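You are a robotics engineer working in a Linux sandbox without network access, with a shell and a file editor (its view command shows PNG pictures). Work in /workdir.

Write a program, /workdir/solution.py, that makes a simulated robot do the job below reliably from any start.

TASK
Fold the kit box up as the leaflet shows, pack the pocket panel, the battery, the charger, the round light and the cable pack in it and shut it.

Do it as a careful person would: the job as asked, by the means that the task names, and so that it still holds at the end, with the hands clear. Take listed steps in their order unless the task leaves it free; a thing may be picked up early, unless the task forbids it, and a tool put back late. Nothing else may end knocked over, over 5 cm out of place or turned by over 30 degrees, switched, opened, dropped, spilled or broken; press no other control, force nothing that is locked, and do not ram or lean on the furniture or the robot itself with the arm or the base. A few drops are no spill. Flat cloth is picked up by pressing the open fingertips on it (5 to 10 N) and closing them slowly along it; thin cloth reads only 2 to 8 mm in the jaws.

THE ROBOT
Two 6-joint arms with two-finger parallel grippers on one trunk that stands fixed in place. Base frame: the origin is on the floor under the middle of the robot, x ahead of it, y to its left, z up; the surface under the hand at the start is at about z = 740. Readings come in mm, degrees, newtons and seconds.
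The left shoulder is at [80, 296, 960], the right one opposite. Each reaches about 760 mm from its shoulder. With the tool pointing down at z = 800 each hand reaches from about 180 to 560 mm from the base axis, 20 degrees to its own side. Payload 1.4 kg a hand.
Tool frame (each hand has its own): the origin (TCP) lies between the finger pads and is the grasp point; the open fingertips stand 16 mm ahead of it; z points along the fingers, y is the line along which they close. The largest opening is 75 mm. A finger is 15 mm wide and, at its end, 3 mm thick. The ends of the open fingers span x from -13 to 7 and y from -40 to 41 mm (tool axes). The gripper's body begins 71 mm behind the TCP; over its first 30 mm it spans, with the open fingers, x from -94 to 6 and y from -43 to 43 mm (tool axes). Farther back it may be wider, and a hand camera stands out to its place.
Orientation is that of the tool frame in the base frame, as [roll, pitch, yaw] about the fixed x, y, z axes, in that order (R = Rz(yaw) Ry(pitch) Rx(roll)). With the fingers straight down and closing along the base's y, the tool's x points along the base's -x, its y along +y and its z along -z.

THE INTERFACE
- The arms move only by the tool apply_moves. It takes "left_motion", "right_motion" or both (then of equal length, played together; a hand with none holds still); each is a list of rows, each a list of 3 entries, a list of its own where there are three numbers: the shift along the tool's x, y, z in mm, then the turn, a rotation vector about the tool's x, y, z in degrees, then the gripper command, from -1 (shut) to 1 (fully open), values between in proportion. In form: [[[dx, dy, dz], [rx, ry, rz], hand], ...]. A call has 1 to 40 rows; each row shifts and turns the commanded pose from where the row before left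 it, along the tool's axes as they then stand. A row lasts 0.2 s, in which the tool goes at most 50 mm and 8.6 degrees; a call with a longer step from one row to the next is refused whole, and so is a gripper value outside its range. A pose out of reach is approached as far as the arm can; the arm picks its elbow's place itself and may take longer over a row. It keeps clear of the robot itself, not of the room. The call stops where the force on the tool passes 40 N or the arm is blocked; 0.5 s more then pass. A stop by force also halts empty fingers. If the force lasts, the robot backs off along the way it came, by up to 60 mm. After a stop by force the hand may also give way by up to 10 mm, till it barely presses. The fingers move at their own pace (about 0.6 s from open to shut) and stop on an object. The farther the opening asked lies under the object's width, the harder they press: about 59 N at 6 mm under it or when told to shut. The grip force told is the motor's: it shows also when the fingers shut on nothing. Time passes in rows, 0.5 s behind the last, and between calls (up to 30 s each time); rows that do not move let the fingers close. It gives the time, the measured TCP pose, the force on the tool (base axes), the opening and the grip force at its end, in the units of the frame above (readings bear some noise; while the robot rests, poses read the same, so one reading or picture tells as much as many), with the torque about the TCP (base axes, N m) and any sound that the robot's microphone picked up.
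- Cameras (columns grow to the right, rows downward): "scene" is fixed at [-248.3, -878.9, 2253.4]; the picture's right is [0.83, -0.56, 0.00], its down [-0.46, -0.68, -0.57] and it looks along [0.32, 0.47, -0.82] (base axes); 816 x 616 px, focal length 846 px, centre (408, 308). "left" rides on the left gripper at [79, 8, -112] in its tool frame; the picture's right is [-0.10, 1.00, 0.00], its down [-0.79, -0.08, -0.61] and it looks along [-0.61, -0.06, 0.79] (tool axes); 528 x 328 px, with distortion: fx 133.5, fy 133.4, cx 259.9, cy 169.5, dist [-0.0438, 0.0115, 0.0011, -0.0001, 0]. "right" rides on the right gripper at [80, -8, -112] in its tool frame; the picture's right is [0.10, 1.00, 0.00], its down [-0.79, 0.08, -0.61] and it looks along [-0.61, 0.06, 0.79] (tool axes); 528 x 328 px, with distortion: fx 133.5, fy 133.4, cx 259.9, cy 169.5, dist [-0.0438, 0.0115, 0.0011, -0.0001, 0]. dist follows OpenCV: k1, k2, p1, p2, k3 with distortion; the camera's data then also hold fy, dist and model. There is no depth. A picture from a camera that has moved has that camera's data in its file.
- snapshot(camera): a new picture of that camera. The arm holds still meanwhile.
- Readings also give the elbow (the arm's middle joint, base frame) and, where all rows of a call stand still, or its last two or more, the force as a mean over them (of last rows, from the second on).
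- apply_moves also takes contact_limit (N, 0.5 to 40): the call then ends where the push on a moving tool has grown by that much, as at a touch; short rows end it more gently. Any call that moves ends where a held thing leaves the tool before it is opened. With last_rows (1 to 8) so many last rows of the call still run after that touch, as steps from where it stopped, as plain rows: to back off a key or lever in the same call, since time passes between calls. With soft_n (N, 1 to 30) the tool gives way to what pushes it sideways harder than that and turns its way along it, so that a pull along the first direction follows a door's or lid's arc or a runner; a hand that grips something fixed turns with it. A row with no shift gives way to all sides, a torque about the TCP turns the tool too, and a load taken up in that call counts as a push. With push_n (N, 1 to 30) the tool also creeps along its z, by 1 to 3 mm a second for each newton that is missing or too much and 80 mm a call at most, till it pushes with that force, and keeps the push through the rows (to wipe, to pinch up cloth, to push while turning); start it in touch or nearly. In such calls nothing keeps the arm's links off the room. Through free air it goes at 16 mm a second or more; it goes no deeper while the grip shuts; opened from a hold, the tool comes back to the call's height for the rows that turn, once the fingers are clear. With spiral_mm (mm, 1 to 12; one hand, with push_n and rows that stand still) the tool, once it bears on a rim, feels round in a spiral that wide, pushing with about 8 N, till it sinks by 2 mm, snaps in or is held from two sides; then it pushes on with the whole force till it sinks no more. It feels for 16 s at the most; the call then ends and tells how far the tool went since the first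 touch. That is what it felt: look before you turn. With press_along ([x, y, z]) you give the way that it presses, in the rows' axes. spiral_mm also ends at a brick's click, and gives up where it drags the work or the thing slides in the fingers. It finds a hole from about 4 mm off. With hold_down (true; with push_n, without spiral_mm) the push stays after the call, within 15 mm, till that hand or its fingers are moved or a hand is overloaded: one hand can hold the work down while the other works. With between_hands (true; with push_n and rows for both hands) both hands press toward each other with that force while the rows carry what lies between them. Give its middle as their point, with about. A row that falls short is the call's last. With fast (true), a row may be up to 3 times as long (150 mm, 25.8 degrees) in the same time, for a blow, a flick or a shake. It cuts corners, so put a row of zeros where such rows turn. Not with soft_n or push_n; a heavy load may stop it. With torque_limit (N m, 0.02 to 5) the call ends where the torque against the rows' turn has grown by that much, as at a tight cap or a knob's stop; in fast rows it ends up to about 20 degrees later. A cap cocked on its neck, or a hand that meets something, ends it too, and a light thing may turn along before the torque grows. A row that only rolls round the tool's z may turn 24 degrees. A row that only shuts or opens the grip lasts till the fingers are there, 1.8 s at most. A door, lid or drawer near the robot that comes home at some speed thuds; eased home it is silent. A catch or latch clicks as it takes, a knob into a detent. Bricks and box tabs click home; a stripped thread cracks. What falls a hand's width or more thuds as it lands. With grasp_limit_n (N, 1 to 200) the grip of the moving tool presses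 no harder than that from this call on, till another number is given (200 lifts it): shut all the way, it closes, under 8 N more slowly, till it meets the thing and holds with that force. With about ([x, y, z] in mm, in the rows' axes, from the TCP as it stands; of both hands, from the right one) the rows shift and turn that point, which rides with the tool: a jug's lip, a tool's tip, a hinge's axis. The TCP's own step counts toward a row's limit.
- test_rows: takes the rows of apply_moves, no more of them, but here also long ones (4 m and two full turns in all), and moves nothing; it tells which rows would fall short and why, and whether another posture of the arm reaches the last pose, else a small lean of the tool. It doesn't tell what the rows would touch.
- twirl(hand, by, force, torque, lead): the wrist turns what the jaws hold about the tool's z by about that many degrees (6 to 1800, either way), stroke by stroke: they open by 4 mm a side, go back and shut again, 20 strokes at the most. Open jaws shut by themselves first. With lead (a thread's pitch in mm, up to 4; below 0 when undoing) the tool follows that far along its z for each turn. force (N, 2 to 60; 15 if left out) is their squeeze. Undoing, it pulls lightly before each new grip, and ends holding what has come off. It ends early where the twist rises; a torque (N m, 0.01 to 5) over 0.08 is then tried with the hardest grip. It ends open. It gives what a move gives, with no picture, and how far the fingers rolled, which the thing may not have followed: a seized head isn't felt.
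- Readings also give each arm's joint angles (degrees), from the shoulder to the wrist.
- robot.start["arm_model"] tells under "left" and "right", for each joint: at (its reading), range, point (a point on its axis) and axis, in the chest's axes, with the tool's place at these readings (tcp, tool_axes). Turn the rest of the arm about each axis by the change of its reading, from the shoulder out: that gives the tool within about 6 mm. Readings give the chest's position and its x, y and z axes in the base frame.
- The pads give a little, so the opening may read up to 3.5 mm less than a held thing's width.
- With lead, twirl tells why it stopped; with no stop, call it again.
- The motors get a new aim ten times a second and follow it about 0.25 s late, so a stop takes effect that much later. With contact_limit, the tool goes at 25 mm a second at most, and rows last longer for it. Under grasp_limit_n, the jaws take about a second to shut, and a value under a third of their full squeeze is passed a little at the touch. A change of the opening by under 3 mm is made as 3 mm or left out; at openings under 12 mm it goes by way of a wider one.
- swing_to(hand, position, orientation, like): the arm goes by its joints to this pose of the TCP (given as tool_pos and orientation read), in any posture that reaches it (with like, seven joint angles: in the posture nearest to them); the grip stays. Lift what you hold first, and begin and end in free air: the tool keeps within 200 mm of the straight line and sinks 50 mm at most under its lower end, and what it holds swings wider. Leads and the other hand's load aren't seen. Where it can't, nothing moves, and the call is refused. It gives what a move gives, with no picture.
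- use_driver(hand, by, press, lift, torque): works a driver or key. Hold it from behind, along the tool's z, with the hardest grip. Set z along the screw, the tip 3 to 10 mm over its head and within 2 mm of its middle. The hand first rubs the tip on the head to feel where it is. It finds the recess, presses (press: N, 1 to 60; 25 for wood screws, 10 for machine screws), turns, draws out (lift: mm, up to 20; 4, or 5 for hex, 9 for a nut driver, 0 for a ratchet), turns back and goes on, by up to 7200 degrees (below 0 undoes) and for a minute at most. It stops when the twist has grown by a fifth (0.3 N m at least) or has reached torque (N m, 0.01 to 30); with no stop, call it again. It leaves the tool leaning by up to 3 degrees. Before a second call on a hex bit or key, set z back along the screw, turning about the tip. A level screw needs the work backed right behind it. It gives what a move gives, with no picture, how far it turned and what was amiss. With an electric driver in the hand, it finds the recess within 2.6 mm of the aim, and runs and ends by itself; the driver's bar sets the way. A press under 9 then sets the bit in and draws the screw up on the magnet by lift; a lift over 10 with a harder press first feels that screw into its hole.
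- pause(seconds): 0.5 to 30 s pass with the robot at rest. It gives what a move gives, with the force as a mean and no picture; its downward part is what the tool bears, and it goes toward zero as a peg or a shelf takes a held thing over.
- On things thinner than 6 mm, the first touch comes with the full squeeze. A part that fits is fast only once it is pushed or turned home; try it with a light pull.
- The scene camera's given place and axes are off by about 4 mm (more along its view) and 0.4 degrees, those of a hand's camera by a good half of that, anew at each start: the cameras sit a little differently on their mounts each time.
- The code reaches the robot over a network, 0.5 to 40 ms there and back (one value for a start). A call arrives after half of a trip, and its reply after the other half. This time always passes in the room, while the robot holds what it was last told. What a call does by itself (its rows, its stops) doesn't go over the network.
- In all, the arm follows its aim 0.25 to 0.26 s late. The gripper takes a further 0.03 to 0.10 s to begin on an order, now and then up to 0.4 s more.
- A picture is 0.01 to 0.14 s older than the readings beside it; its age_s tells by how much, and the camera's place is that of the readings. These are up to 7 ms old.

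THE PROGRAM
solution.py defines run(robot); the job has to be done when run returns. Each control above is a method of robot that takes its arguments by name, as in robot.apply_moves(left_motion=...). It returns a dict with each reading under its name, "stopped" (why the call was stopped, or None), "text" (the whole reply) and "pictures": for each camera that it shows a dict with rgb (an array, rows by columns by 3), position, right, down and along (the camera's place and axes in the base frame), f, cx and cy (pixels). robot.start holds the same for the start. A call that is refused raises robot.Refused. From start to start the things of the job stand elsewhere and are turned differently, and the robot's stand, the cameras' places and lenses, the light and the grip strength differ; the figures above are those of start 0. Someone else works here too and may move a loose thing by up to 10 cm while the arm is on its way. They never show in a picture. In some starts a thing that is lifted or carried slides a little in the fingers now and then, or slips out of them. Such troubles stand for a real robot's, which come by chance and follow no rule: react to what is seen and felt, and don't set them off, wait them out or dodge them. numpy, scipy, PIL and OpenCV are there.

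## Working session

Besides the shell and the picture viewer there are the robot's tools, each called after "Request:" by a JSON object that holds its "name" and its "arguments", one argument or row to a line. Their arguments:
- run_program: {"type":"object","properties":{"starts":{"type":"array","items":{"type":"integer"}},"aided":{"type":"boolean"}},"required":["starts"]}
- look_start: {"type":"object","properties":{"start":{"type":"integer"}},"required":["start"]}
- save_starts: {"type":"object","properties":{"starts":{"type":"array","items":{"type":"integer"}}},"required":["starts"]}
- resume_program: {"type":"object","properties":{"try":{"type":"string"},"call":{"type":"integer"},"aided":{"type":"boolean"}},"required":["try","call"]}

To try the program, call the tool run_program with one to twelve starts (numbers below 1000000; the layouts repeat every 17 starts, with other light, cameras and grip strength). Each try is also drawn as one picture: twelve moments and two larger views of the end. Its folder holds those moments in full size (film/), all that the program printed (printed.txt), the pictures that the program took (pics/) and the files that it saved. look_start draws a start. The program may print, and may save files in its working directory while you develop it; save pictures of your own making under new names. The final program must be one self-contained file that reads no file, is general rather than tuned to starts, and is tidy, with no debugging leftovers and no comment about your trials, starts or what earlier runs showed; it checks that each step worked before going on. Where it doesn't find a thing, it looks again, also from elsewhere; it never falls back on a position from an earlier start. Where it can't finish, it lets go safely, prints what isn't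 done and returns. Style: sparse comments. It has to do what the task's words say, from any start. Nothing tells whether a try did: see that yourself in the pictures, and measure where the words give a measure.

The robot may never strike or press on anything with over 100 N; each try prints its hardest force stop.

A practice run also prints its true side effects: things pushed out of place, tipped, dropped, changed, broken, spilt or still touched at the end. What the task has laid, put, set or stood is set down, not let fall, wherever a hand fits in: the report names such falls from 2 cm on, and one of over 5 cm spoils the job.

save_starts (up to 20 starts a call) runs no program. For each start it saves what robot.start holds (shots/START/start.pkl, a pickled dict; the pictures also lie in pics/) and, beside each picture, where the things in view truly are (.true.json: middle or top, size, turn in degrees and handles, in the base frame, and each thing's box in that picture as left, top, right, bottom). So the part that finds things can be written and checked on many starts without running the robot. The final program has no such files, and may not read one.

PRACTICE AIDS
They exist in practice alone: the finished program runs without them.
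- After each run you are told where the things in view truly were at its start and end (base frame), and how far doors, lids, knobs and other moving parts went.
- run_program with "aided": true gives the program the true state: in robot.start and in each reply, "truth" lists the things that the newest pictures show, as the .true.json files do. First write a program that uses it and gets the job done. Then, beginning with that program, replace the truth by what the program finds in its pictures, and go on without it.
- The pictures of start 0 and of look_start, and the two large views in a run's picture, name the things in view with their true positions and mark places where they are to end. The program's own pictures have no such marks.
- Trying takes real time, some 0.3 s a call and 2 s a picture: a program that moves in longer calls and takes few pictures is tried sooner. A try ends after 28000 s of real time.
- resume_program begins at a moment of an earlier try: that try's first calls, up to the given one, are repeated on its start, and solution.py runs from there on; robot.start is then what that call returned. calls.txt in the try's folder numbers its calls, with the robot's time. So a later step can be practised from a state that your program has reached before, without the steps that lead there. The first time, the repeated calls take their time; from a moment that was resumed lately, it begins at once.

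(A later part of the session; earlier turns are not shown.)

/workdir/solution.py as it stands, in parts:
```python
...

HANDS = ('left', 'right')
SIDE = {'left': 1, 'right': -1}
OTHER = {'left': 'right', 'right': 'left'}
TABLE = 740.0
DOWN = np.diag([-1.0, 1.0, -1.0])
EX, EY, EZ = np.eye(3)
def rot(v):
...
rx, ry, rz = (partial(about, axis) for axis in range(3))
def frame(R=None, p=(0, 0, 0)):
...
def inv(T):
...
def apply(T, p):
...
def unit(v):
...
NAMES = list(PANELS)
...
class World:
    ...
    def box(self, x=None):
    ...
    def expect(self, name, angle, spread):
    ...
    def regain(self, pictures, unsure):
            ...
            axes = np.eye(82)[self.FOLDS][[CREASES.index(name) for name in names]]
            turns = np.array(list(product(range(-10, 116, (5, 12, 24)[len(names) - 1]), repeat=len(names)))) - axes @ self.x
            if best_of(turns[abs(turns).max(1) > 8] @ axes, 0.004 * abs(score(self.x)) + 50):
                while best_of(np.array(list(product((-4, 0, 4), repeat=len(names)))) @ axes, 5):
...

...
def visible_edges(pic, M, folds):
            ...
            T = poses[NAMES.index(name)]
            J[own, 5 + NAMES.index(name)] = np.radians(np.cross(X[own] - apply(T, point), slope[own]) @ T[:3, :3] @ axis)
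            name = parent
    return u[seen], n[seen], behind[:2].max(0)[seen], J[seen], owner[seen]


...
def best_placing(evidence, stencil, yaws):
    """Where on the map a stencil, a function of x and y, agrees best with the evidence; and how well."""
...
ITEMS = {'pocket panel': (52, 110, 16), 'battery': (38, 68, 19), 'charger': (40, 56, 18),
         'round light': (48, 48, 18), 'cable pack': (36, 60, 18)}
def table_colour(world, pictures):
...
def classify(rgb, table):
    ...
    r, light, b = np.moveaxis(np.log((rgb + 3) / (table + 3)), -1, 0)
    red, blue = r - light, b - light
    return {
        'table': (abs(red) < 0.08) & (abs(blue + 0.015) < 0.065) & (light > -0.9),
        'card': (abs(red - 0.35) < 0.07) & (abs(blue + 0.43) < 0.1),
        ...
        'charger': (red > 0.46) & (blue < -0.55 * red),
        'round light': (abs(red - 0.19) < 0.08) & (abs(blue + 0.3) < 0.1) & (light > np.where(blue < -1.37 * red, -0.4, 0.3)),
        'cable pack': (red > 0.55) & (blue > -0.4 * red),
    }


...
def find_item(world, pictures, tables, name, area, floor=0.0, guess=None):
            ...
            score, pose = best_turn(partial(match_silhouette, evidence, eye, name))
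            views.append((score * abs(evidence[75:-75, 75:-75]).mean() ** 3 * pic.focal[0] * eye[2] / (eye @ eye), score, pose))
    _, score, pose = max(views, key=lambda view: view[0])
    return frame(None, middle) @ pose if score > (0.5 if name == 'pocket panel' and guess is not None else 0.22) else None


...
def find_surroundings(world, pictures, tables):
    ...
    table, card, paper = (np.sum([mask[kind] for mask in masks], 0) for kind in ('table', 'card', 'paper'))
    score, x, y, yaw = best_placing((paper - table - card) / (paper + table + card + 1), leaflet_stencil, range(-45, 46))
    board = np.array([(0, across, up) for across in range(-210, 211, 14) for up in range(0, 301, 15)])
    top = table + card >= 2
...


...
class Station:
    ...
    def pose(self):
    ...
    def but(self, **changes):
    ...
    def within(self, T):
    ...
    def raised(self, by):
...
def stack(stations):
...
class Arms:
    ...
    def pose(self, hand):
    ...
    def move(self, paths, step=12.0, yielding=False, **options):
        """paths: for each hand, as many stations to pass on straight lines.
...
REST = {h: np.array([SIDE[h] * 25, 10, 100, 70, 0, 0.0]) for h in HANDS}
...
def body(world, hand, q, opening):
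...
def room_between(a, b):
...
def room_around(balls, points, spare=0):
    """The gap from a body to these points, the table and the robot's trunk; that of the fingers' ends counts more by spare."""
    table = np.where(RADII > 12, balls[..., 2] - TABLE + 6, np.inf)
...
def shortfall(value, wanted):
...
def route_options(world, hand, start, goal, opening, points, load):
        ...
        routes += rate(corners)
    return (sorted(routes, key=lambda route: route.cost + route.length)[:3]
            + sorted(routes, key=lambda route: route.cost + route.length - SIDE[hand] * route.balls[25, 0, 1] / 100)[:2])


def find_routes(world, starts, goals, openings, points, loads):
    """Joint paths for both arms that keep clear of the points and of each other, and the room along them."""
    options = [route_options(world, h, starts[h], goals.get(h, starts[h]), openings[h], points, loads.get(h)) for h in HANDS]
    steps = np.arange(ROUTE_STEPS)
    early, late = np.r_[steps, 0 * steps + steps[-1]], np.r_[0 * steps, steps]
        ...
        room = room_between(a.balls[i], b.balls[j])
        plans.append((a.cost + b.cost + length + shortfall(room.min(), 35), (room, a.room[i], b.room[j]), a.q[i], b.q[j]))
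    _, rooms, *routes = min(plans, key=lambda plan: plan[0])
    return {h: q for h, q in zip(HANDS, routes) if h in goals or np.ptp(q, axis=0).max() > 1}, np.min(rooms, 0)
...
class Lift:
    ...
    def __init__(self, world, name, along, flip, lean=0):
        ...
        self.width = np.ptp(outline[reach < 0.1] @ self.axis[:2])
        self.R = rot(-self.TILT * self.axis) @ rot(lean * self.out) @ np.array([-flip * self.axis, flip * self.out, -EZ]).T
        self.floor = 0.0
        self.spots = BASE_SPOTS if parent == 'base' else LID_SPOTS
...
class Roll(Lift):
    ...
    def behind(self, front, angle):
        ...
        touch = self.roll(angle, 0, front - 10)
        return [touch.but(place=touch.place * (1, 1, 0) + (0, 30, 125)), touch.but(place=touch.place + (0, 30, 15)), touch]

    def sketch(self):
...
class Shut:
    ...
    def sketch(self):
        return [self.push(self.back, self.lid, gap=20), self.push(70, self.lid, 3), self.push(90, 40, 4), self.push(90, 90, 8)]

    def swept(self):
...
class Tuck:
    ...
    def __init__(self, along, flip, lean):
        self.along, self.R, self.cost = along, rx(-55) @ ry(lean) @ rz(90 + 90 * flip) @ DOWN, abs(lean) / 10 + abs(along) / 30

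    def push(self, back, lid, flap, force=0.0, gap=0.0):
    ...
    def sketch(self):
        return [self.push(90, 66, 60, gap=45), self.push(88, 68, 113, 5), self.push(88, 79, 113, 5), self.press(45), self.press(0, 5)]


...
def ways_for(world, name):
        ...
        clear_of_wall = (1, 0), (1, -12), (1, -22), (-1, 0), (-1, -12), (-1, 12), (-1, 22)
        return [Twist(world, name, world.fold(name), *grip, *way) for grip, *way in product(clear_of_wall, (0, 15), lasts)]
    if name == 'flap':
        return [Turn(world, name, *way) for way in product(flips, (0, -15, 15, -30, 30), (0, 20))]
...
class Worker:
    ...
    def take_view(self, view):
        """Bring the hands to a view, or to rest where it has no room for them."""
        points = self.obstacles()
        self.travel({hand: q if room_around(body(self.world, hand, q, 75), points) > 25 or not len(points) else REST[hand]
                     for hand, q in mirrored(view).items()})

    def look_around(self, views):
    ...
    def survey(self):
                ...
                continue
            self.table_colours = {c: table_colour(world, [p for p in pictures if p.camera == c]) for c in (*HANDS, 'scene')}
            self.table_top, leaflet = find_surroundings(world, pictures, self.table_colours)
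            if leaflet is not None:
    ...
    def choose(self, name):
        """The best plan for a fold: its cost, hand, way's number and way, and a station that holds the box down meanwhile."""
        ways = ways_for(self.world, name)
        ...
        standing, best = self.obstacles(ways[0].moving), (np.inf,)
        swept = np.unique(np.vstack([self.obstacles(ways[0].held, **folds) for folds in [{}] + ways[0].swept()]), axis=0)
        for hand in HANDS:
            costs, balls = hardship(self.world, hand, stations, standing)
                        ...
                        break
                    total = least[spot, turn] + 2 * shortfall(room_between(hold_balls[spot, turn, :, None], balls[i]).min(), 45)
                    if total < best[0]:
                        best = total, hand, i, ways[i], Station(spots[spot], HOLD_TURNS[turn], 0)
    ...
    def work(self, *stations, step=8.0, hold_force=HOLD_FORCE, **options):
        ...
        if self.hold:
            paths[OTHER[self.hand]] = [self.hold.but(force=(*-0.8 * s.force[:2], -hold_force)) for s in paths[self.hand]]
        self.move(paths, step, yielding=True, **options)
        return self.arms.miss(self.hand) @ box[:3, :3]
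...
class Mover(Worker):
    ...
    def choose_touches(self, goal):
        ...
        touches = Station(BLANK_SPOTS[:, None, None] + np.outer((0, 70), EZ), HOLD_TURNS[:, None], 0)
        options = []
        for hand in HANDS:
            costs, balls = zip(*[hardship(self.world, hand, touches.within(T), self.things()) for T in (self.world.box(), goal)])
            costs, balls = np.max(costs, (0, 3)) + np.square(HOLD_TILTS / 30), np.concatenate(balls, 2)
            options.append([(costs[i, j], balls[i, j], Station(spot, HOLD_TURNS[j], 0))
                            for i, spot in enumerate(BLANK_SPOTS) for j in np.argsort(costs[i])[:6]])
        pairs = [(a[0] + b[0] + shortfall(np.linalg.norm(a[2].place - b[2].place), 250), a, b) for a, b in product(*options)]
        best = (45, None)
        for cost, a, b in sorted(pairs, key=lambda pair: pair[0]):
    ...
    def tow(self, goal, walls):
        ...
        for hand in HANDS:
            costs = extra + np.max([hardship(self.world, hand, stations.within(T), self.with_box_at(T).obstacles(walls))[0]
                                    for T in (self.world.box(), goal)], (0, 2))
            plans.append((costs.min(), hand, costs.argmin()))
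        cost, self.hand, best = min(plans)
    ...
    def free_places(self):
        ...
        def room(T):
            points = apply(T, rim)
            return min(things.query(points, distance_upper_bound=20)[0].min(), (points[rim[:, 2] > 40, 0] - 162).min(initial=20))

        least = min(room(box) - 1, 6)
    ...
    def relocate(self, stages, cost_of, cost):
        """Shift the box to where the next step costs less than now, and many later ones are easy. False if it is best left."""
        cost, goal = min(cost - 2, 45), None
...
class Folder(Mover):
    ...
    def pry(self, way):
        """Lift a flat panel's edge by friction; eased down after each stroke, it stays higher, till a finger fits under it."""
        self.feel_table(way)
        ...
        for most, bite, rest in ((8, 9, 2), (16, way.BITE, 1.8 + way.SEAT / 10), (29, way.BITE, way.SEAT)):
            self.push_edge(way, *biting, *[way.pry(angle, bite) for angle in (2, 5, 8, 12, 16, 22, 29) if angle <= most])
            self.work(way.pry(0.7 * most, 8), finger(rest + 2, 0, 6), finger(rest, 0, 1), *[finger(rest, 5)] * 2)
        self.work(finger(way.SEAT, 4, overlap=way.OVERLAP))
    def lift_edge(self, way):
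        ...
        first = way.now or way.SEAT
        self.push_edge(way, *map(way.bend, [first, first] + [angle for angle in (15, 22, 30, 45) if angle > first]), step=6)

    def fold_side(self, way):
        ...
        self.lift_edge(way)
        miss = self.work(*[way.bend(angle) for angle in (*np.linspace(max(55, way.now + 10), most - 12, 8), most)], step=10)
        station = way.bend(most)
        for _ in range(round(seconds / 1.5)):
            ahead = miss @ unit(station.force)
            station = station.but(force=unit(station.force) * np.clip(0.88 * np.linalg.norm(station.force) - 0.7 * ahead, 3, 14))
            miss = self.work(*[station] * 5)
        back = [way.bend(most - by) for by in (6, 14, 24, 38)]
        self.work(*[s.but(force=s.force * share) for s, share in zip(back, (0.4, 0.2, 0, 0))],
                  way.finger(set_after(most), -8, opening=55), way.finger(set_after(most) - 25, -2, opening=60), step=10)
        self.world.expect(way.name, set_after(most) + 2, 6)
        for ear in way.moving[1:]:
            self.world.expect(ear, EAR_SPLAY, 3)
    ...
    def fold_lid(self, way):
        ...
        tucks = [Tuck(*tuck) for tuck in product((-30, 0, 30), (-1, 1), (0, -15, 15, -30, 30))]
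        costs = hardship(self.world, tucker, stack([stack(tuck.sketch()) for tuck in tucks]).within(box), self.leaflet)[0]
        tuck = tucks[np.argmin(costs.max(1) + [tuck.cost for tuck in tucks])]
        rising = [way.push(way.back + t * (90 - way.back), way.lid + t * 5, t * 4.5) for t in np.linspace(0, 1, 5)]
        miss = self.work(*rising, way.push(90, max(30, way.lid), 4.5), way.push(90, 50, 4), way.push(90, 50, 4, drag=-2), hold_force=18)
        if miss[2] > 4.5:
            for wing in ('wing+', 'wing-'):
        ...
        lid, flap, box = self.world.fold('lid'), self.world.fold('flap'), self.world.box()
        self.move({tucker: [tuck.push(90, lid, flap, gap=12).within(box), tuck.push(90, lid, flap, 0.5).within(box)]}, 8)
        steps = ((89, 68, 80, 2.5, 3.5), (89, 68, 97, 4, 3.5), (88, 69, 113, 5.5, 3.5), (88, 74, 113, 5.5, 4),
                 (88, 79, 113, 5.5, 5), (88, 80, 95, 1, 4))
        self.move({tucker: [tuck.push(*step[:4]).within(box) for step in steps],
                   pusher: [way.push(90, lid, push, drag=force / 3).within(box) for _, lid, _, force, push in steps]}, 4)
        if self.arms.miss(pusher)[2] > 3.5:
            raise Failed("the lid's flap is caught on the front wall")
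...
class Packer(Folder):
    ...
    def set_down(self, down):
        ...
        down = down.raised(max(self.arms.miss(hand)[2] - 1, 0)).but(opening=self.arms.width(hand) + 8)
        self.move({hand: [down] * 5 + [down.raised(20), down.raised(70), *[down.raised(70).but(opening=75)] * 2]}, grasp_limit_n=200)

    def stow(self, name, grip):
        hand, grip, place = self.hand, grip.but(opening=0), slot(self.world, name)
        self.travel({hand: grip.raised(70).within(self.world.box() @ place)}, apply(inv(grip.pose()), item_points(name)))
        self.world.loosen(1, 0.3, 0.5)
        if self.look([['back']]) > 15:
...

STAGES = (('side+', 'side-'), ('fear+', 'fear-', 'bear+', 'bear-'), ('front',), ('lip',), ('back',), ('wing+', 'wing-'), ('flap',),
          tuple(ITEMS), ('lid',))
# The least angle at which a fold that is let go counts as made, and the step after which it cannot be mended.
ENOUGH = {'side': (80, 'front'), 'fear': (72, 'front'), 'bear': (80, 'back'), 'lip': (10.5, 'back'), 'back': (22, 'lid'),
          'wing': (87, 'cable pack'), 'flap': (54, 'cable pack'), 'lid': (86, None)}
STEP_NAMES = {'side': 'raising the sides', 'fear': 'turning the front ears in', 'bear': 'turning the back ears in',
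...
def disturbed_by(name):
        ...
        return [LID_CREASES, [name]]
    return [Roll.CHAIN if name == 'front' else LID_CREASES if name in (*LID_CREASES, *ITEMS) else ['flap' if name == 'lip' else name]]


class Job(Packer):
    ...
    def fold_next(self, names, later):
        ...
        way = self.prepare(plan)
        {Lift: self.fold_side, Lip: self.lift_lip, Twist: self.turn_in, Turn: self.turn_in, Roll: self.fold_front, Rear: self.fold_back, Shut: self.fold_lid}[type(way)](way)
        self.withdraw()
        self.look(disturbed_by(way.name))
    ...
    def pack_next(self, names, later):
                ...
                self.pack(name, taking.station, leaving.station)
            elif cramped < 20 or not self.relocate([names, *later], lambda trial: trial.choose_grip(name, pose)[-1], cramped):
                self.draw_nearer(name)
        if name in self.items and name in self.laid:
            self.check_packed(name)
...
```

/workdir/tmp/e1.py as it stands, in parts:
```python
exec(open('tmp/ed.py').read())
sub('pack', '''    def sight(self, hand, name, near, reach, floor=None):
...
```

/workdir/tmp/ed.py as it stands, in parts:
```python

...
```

```bash
cd /workdir; cp solution.py tmp/before_wrap.py; cat > tmp/e2.py <<'EOF'
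exec(open('tmp/ed.py').read())
sub('est', '''            turns = np.array(list(product(range(-10, 116, (5, 12, 24)[len(names) - 1]), repeat=len(names)))) - axes @ self.x
''', '''            angles = range(-10, 116, (5, 12, 24)[len(names) - 1])
            turns = np.array(list(product(angles, repeat=len(names)))) - axes @ self.x
''')
sub('est', '''            J[own, 5 + NAMES.index(name)] = np.radians(np.cross(X[own] - apply(T, point), slope[own]) @ T[:3, :3] @ axis)
''', '''            moments = np.cross(X[own] - apply(T, point), slope[own])
            J[own, 5 + NAMES.index(name)] = np.radians(moments @ T[:3, :3] @ axis)
''')
sub('see', '''(abs(blue + 0.3) < 0.1) & (light > np.where(blue < -1.37 * red, -0.4, 0.3)),
''', '''(abs(blue + 0.3) < 0.1) & (light > dimmest),
''')
sub('see', '''    red, blue = r - light, b - light
''', '''    red, blue = r - light, b - light
    dimmest = np.where(blue < -1.37 * red, -0.4, 0.3)
''')
sub('see', '''            views.append((score * abs(evidence[75:-75, 75:-75]).mean() ** 3 * pic.focal[0] * eye[2] / (eye @ eye), score, pose))
''', '''            clearness = abs(evidence[75:-75, 75:-75]).mean() ** 3 * pic.focal[0] * eye[2] / (eye @ eye)
            views.append((score * clearness, score, pose))
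''')
sub('see', '''    return frame(None, middle) @ pose if score > (0.5 if name == 'pocket panel' and guess is not None else 0.22) else None
''', '''    least = 0.5 if name == 'pocket panel' and guess is not None else 0.22
    return frame(None, middle) @ pose if score > least else None
''')
sub('see', '''    score, x, y, yaw = best_placing((paper - table - card) / (paper + table + card + 1), leaflet_stencil, range(-45, 46))
''', '''    evidence = (paper - table - card) / (paper + table + card + 1)
    score, x, y, yaw = best_placing(evidence, leaflet_stencil, range(-45, 46))
''')
sub('plan', '''"""The gap from a body to these points, the table and the robot's trunk; that of the fingers' ends counts more by spare."""''',
 '''"""The gap from a body to these points, the table and the robot's trunk. spare: a credit for the fingers' ends."""''')
sub('plan', '''    return (sorted(routes, key=lambda route: route.cost + route.length)[:3]
            + sorted(routes, key=lambda route: route.cost + route.length - SIDE[hand] * route.balls[25, 0, 1] / 100)[:2])
''', '''    outward = sorted(routes, key=lambda route: route.cost + route.length - SIDE[hand] * route.balls[25, 0, 1] / 100)
    return sorted(routes, key=lambda route: route.cost + route.length)[:3] + outward[:2]
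''')
sub('plan', '''openings[h], points, loads.get(h)) for h in HANDS]''', '''openings[h], points, loads.get(h))
               for h in HANDS]''')
sub('plan', '''        plans.append((a.cost + b.cost + length + shortfall(room.min(), 35), (room, a.room[i], b.room[j]), a.q[i], b.q[j]))
''', '''        cost = a.cost + b.cost + length + shortfall(room.min(), 35)
        plans.append((cost, (room, a.room[i], b.room[j]), a.q[i], b.q[j]))
''')
sub('ways', '''        self.R = rot(-self.TILT * self.axis) @ rot(lean * self.out) @ np.array([-flip * self.axis, flip * self.out, -EZ]).T
''', '''        upright = np.array([-flip * self.axis, flip * self.out, -EZ]).T
        self.R = rot(-self.TILT * self.axis) @ rot(lean * self.out) @ upright
''')
sub('ways', '''        return [touch.but(place=touch.place * (1, 1, 0) + (0, 30, 125)), touch.but(place=touch.place + (0, 30, 15)), touch]
''', '''        over = touch.but(place=touch.place * (1, 1, 0) + (0, 30, 125))
        return [over, touch.but(place=touch.place + (0, 30, 15)), touch]
''')
sub('ways', '''self.push(70, self.lid, 3), self.push(90, 40, 4), self.push(90, 90, 8)]''', '''self.push(70, self.lid, 3), self.push(90, 40, 4),
                self.push(90, 90, 8)]''')
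sub('ways', '''        self.along, self.R, self.cost = along, rx(-55) @ ry(lean) @ rz(90 + 90 * flip) @ DOWN, abs(lean) / 10 + abs(along) / 30
''', '''        self.along, self.cost = along, abs(lean) / 10 + abs(along) / 30
        self.R = rx(-55) @ ry(lean) @ rz(90 + 90 * flip) @ DOWN
''')
sub('ways', '''self.push(88, 79, 113, 5), self.press(45), self.press(0, 5)]''', '''self.push(88, 79, 113, 5),
                self.press(45), self.press(0, 5)]''')
sub('ways', '''*grip, *way) for grip, *way in product(clear_of_wall''', '''*grip, *way)
                for grip, *way in product(clear_of_wall''')
sub('job', '''        points = self.obstacles()
        self.travel({hand: q if room_around(body(self.world, hand, q, 75), points) > 25 or not len(points) else REST[hand]
                     for hand, q in mirrored(view).items()})
''', '''        points, goals = self.obstacles(), mirrored(view)
        for hand in HANDS:
            if len(points) and room_around(body(self.world, hand, goals[hand], 75), points) <= 25:
                goals[hand] = REST[hand]
        self.travel(goals)
''')
sub('job', '''            self.table_colours = {c: table_colour(world, [p for p in pictures if p.camera == c]) for c in (*HANDS, 'scene')}
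''', '''            self.table_colours = {c: table_colour(world, [p for p in pictures if p.camera == c]) for c in CAMERAS}
''')
for f in ('move', 'top'): sub(f, "(*HANDS, 'scene')", "CAMERAS", 0)
sub('kin', "HANDS = ('left', 'right')\n", "HANDS = ('left', 'right')\nCAMERAS = (*HANDS, 'scene')\n")
sub('job', '''"""The best plan for a fold: its cost, hand, way's number and way, and a station that holds the box down meanwhile."""''',
 '''"""The best plan for a fold: its cost, hand, way's number and way, and a station that holds the box down."""''')
sub('job', '''        swept = np.unique(np.vstack([self.obstacles(ways[0].held, **folds) for folds in [{}] + ways[0].swept()]), axis=0)
''', '''        swept = [self.obstacles(ways[0].held, **folds) for folds in [{}] + ways[0].swept()]
        swept = np.unique(np.vstack(swept), axis=0)
''')
sub('job', '''                    total = least[spot, turn] + 2 * shortfall(room_between(hold_balls[spot, turn, :, None], balls[i]).min(), 45)
''', '''                    room = room_between(hold_balls[spot, turn, :, None], balls[i]).min()
                    total = least[spot, turn] + 2 * shortfall(room, 45)
''')
sub('job', '''-hold_force)) for s in paths[self.hand]]''', '''-hold_force))
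                                       for s in paths[self.hand]]''')
sub('move', '''        options = []
        for hand in HANDS:
            costs, balls = zip(*[hardship(self.world, hand, touches.within(T), self.things()) for T in (self.world.box(), goal)])
''', '''        ends, options = (self.world.box(), goal), []
        for hand in HANDS:
            costs, balls = zip(*[hardship(self.world, hand, touches.within(T), self.things()) for T in ends])
''')
sub('move', ''', 250), a, b) for a, b in product(*options)]''', ''', 250), a, b)
                 for a, b in product(*options)]''')
sub('move', '''            costs = extra + np.max([hardship(self.world, hand, stations.within(T), self.with_box_at(T).obstacles(walls))[0]
                                    for T in (self.world.box(), goal)], (0, 2))
''', '''            costs = [hardship(self.world, hand, stations.within(T), self.with_box_at(T).obstacles(walls))[0]
                     for T in (self.world.box(), goal)]
            costs = extra + np.max(costs, (0, 2))
''')
sub('move', '''            return min(things.query(points, distance_upper_bound=20)[0].min(), (points[rim[:, 2] > 40, 0] - 162).min(initial=20))
''', '''            to_trunk = (points[rim[:, 2] > 40, 0] - 162).min(initial=20)
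            return min(things.query(points, distance_upper_bound=20)[0].min(), to_trunk)
''')
sub('move', '''"""Shift the box to where the next step costs less than now, and many later ones are easy. False if it is best left."""''',
 '''"""Shift the box to where the next step costs less and many later ones are easy. False if it is best left."""''')
sub('fold', '''"""Lift a flat panel's edge by friction; eased down after each stroke, it stays higher, till a finger fits under it."""''',
 '''"""Lift a flat panel's edge by friction; it stays higher after each stroke, till a finger fits under it."""''')
sub('fold', '''            self.push_edge(way, *biting, *[way.pry(angle, bite) for angle in (2, 5, 8, 12, 16, 22, 29) if angle <= most])
''', '''            stroke = [way.pry(angle, bite) for angle in (2, 5, 8, 12, 16, 22, 29) if angle <= most]
            self.push_edge(way, *biting, *stroke)
''')
sub('fold', '''        self.push_edge(way, *map(way.bend, [first, first] + [angle for angle in (15, 22, 30, 45) if angle > first]), step=6)
''', '''        angles = [first, first] + [angle for angle in (15, 22, 30, 45) if angle > first]
        self.push_edge(way, *map(way.bend, angles), step=6)
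''')
sub('fold', '''        miss = self.work(*[way.bend(angle) for angle in (*np.linspace(max(55, way.now + 10), most - 12, 8), most)], step=10)
''', '''        miss = self.work(*map(way.bend, (*np.linspace(max(55, way.now + 10), most - 12, 8), most)), step=10)
''')
sub('fold', '''            station = station.but(force=unit(station.force) * np.clip(0.88 * np.linalg.norm(station.force) - 0.7 * ahead, 3, 14))
''', '''            push = np.clip(0.88 * np.linalg.norm(station.force) - 0.7 * ahead, 3, 14)
            station = station.but(force=unit(station.force) * push)
''')
sub('fold', '''        self.work(*[s.but(force=s.force * share) for s, share in zip(back, (0.4, 0.2, 0, 0))],
                  way.finger(set_after(most), -8, opening=55), way.finger(set_after(most) - 25, -2, opening=60), step=10)
        self.world.expect(way.name, set_after(most) + 2, 6)
''', '''        self.work(*[s.but(force=s.force * share) for s, share in zip(back, (0.4, 0.2, 0, 0))],
                  way.finger(rest, -8, opening=55), way.finger(rest - 25, -2, opening=60), step=10)
        self.world.expect(way.name, rest + 2, 6)
''')
sub('fold', '''        back = [way.bend(most - by) for by in (6, 14, 24, 38)]
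''', '''        back, rest = [way.bend(most - by) for by in (6, 14, 24, 38)], set_after(most)
''')
sub('fold', '''        costs = hardship(self.world, tucker, stack([stack(tuck.sketch()) for tuck in tucks]).within(box), self.leaflet)[0]
''', '''        stations = stack([stack(tuck.sketch()) for tuck in tucks]).within(box)
        costs = hardship(self.world, tucker, stations, self.leaflet)[0]
''')
sub('fold', '''way.push(90, 50, 4), way.push(90, 50, 4, drag=-2), hold_force=18)''', '''way.push(90, 50, 4),
                         way.push(90, 50, 4, drag=-2), hold_force=18)''')
sub('fold', '''        self.move({tucker: [tuck.push(90, lid, flap, gap=12).within(box), tuck.push(90, lid, flap, 0.5).within(box)]}, 8)
''', '''        nearing = tuck.push(90, lid, flap, gap=12), tuck.push(90, lid, flap, 0.5)
        self.move({tucker: [s.within(box) for s in nearing]}, 8)
''')
sub('fold', '''drag=force / 3).within(box) for _, lid, _, force, push in steps]}, 4)''', '''drag=force / 3).within(box)
                            for _, lid, _, force, push in steps]}, 4)''')
sub('pack', '''        self.move({hand: [down] * 5 + [down.raised(20), down.raised(70), *[down.raised(70).but(opening=75)] * 2]}, grasp_limit_n=200)
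''', '''        leaving = [down.raised(20), down.raised(70)] + [down.raised(70).but(opening=75)] * 2
        self.move({hand: [down] * 5 + leaving}, grasp_limit_n=200)
''')
sub('pack', '''        self.travel({hand: grip.raised(70).within(self.world.box() @ place)}, apply(inv(grip.pose()), item_points(name)))
''', '''        load = apply(inv(grip.pose()), item_points(name))
        self.travel({hand: grip.raised(70).within(self.world.box() @ place)}, load)
''')
sub('top', '''STAGES = (('side+', 'side-'), ('fear+', 'fear-', 'bear+', 'bear-'), ('front',), ('lip',), ('back',), ('wing+', 'wing-'), ('flap',),
          tuple(ITEMS), ('lid',))
''', '''STAGES = (('side+', 'side-'), ('fear+', 'fear-', 'bear+', 'bear-'), ('front',), ('lip',), ('back',),
          ('wing+', 'wing-'), ('flap',), tuple(ITEMS), ('lid',))
''')
sub('top', ''' 'lip': (10.5, 'back'), 'back': (22, 'lid'),
          'wing':''', ''' 'lip': (10.5, 'back'),
          'back': (22, 'lid'), 'wing':''')
sub('top', '''    return [Roll.CHAIN if name == 'front' else LID_CREASES if name in (*LID_CREASES, *ITEMS) else ['flap' if name == 'lip' else name]]
''', '''    if name in (*LID_CREASES, *ITEMS):
        return [LID_CREASES]
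    return [{'front': Roll.CHAIN, 'lip': ['flap']}.get(name, [name])]
''')
sub('top', '''        {Lift: self.fold_side, Lip: self.lift_lip, Twist: self.turn_in, Turn: self.turn_in, Roll: self.fold_front, Rear: self.fold_back, Shut: self.fold_lid}[type(way)](way)
''', '''        skills = {Lift: self.fold_side, Twist: self.turn_in, Roll: self.fold_front, Lip: self.lift_lip,
                  Rear: self.fold_back, Turn: self.turn_in, Shut: self.fold_lid}
        skills[type(way)](way)
''')
sub('top', '''            elif cramped < 20 or not self.relocate([names, *later], lambda trial: trial.choose_grip(name, pose)[-1], cramped):
''', '''            elif cramped < 20 or not self.relocate(
                    [names, *later], lambda trial: trial.choose_grip(name, pose)[-1], cramped):
''')
EOF
python3 tmp/e2.py; python3 build.py; awk 'length>120 {print NR": "length": "$0}' solution.py; grep -n "#" solution.py
```

```text
unused in up {'angle'}
unused const BORDER_CONSTANT
unused const MORPH_CLOSE
unused const INTER_LINEAR
2113 lines; over 120: 1 max 122 | prints 3
502: 122:     """Refine the box's pose M in the camera's frame and its folds, whose covariance is S. None if too few edges agree."""
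81:# Joints: base yaw, shoulder, elbow, wrist pitch, wrist yaw, roll; the same signs for both arms.
151:# The blank, in its own frame: x across, y toward the front wall, z up from the table.
299:    # joint offsets, play, sag, the arm's foot, the camera's mount
577:# Width, length and height.
712:# Degrees that a joint yields for one N m: in its motor, and unread behind it.
1045:# Folded card springs back by more than a third: how far each panel is bent over, and for how many seconds.
1047:# Bending a side over leaves its ears turned outward.
1059:    SEAT, OVERLAP = 10, 5.5  # the angle that prying leaves, and how far the fingertip then goes under the edge
1103:        torque += np.interp(angle, (136, 148), (0, 280))  # a side's ears meet the blank
1313:# x, y and the direction of its width for each item in the box as the robot faces it, with room for the fingers.
1364:# Joints of the left arm for looking around; the right arm's are mirrored.
2007:# The least angle at which a fold that is let go counts as made, and the step after which it cannot be mended.
```

```bash
cd /workdir; python3 - <<'EOF'
exec(open('tmp/ed.py').read())
sub('est', '''"""Refine the box's pose M in the camera's frame and its folds, whose covariance is S. None if too few edges agree."""''', '''"""Refine the box's pose M in the camera's frame and its folds, of covariance S. None if too few edges agree."""''')
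EOF
python3 build.py; python3 -c "import solution"; rm -rf __pycache__; cp solution.py tmp/solution_087.py; cp -r src tmp/src_087
```

```text
unused in up {'angle'}
unused const INTER_LINEAR
unused const BORDER_CONSTANT
unused const MORPH_CLOSE
2113 lines; over 120: 0 max 120 | prints 3
```

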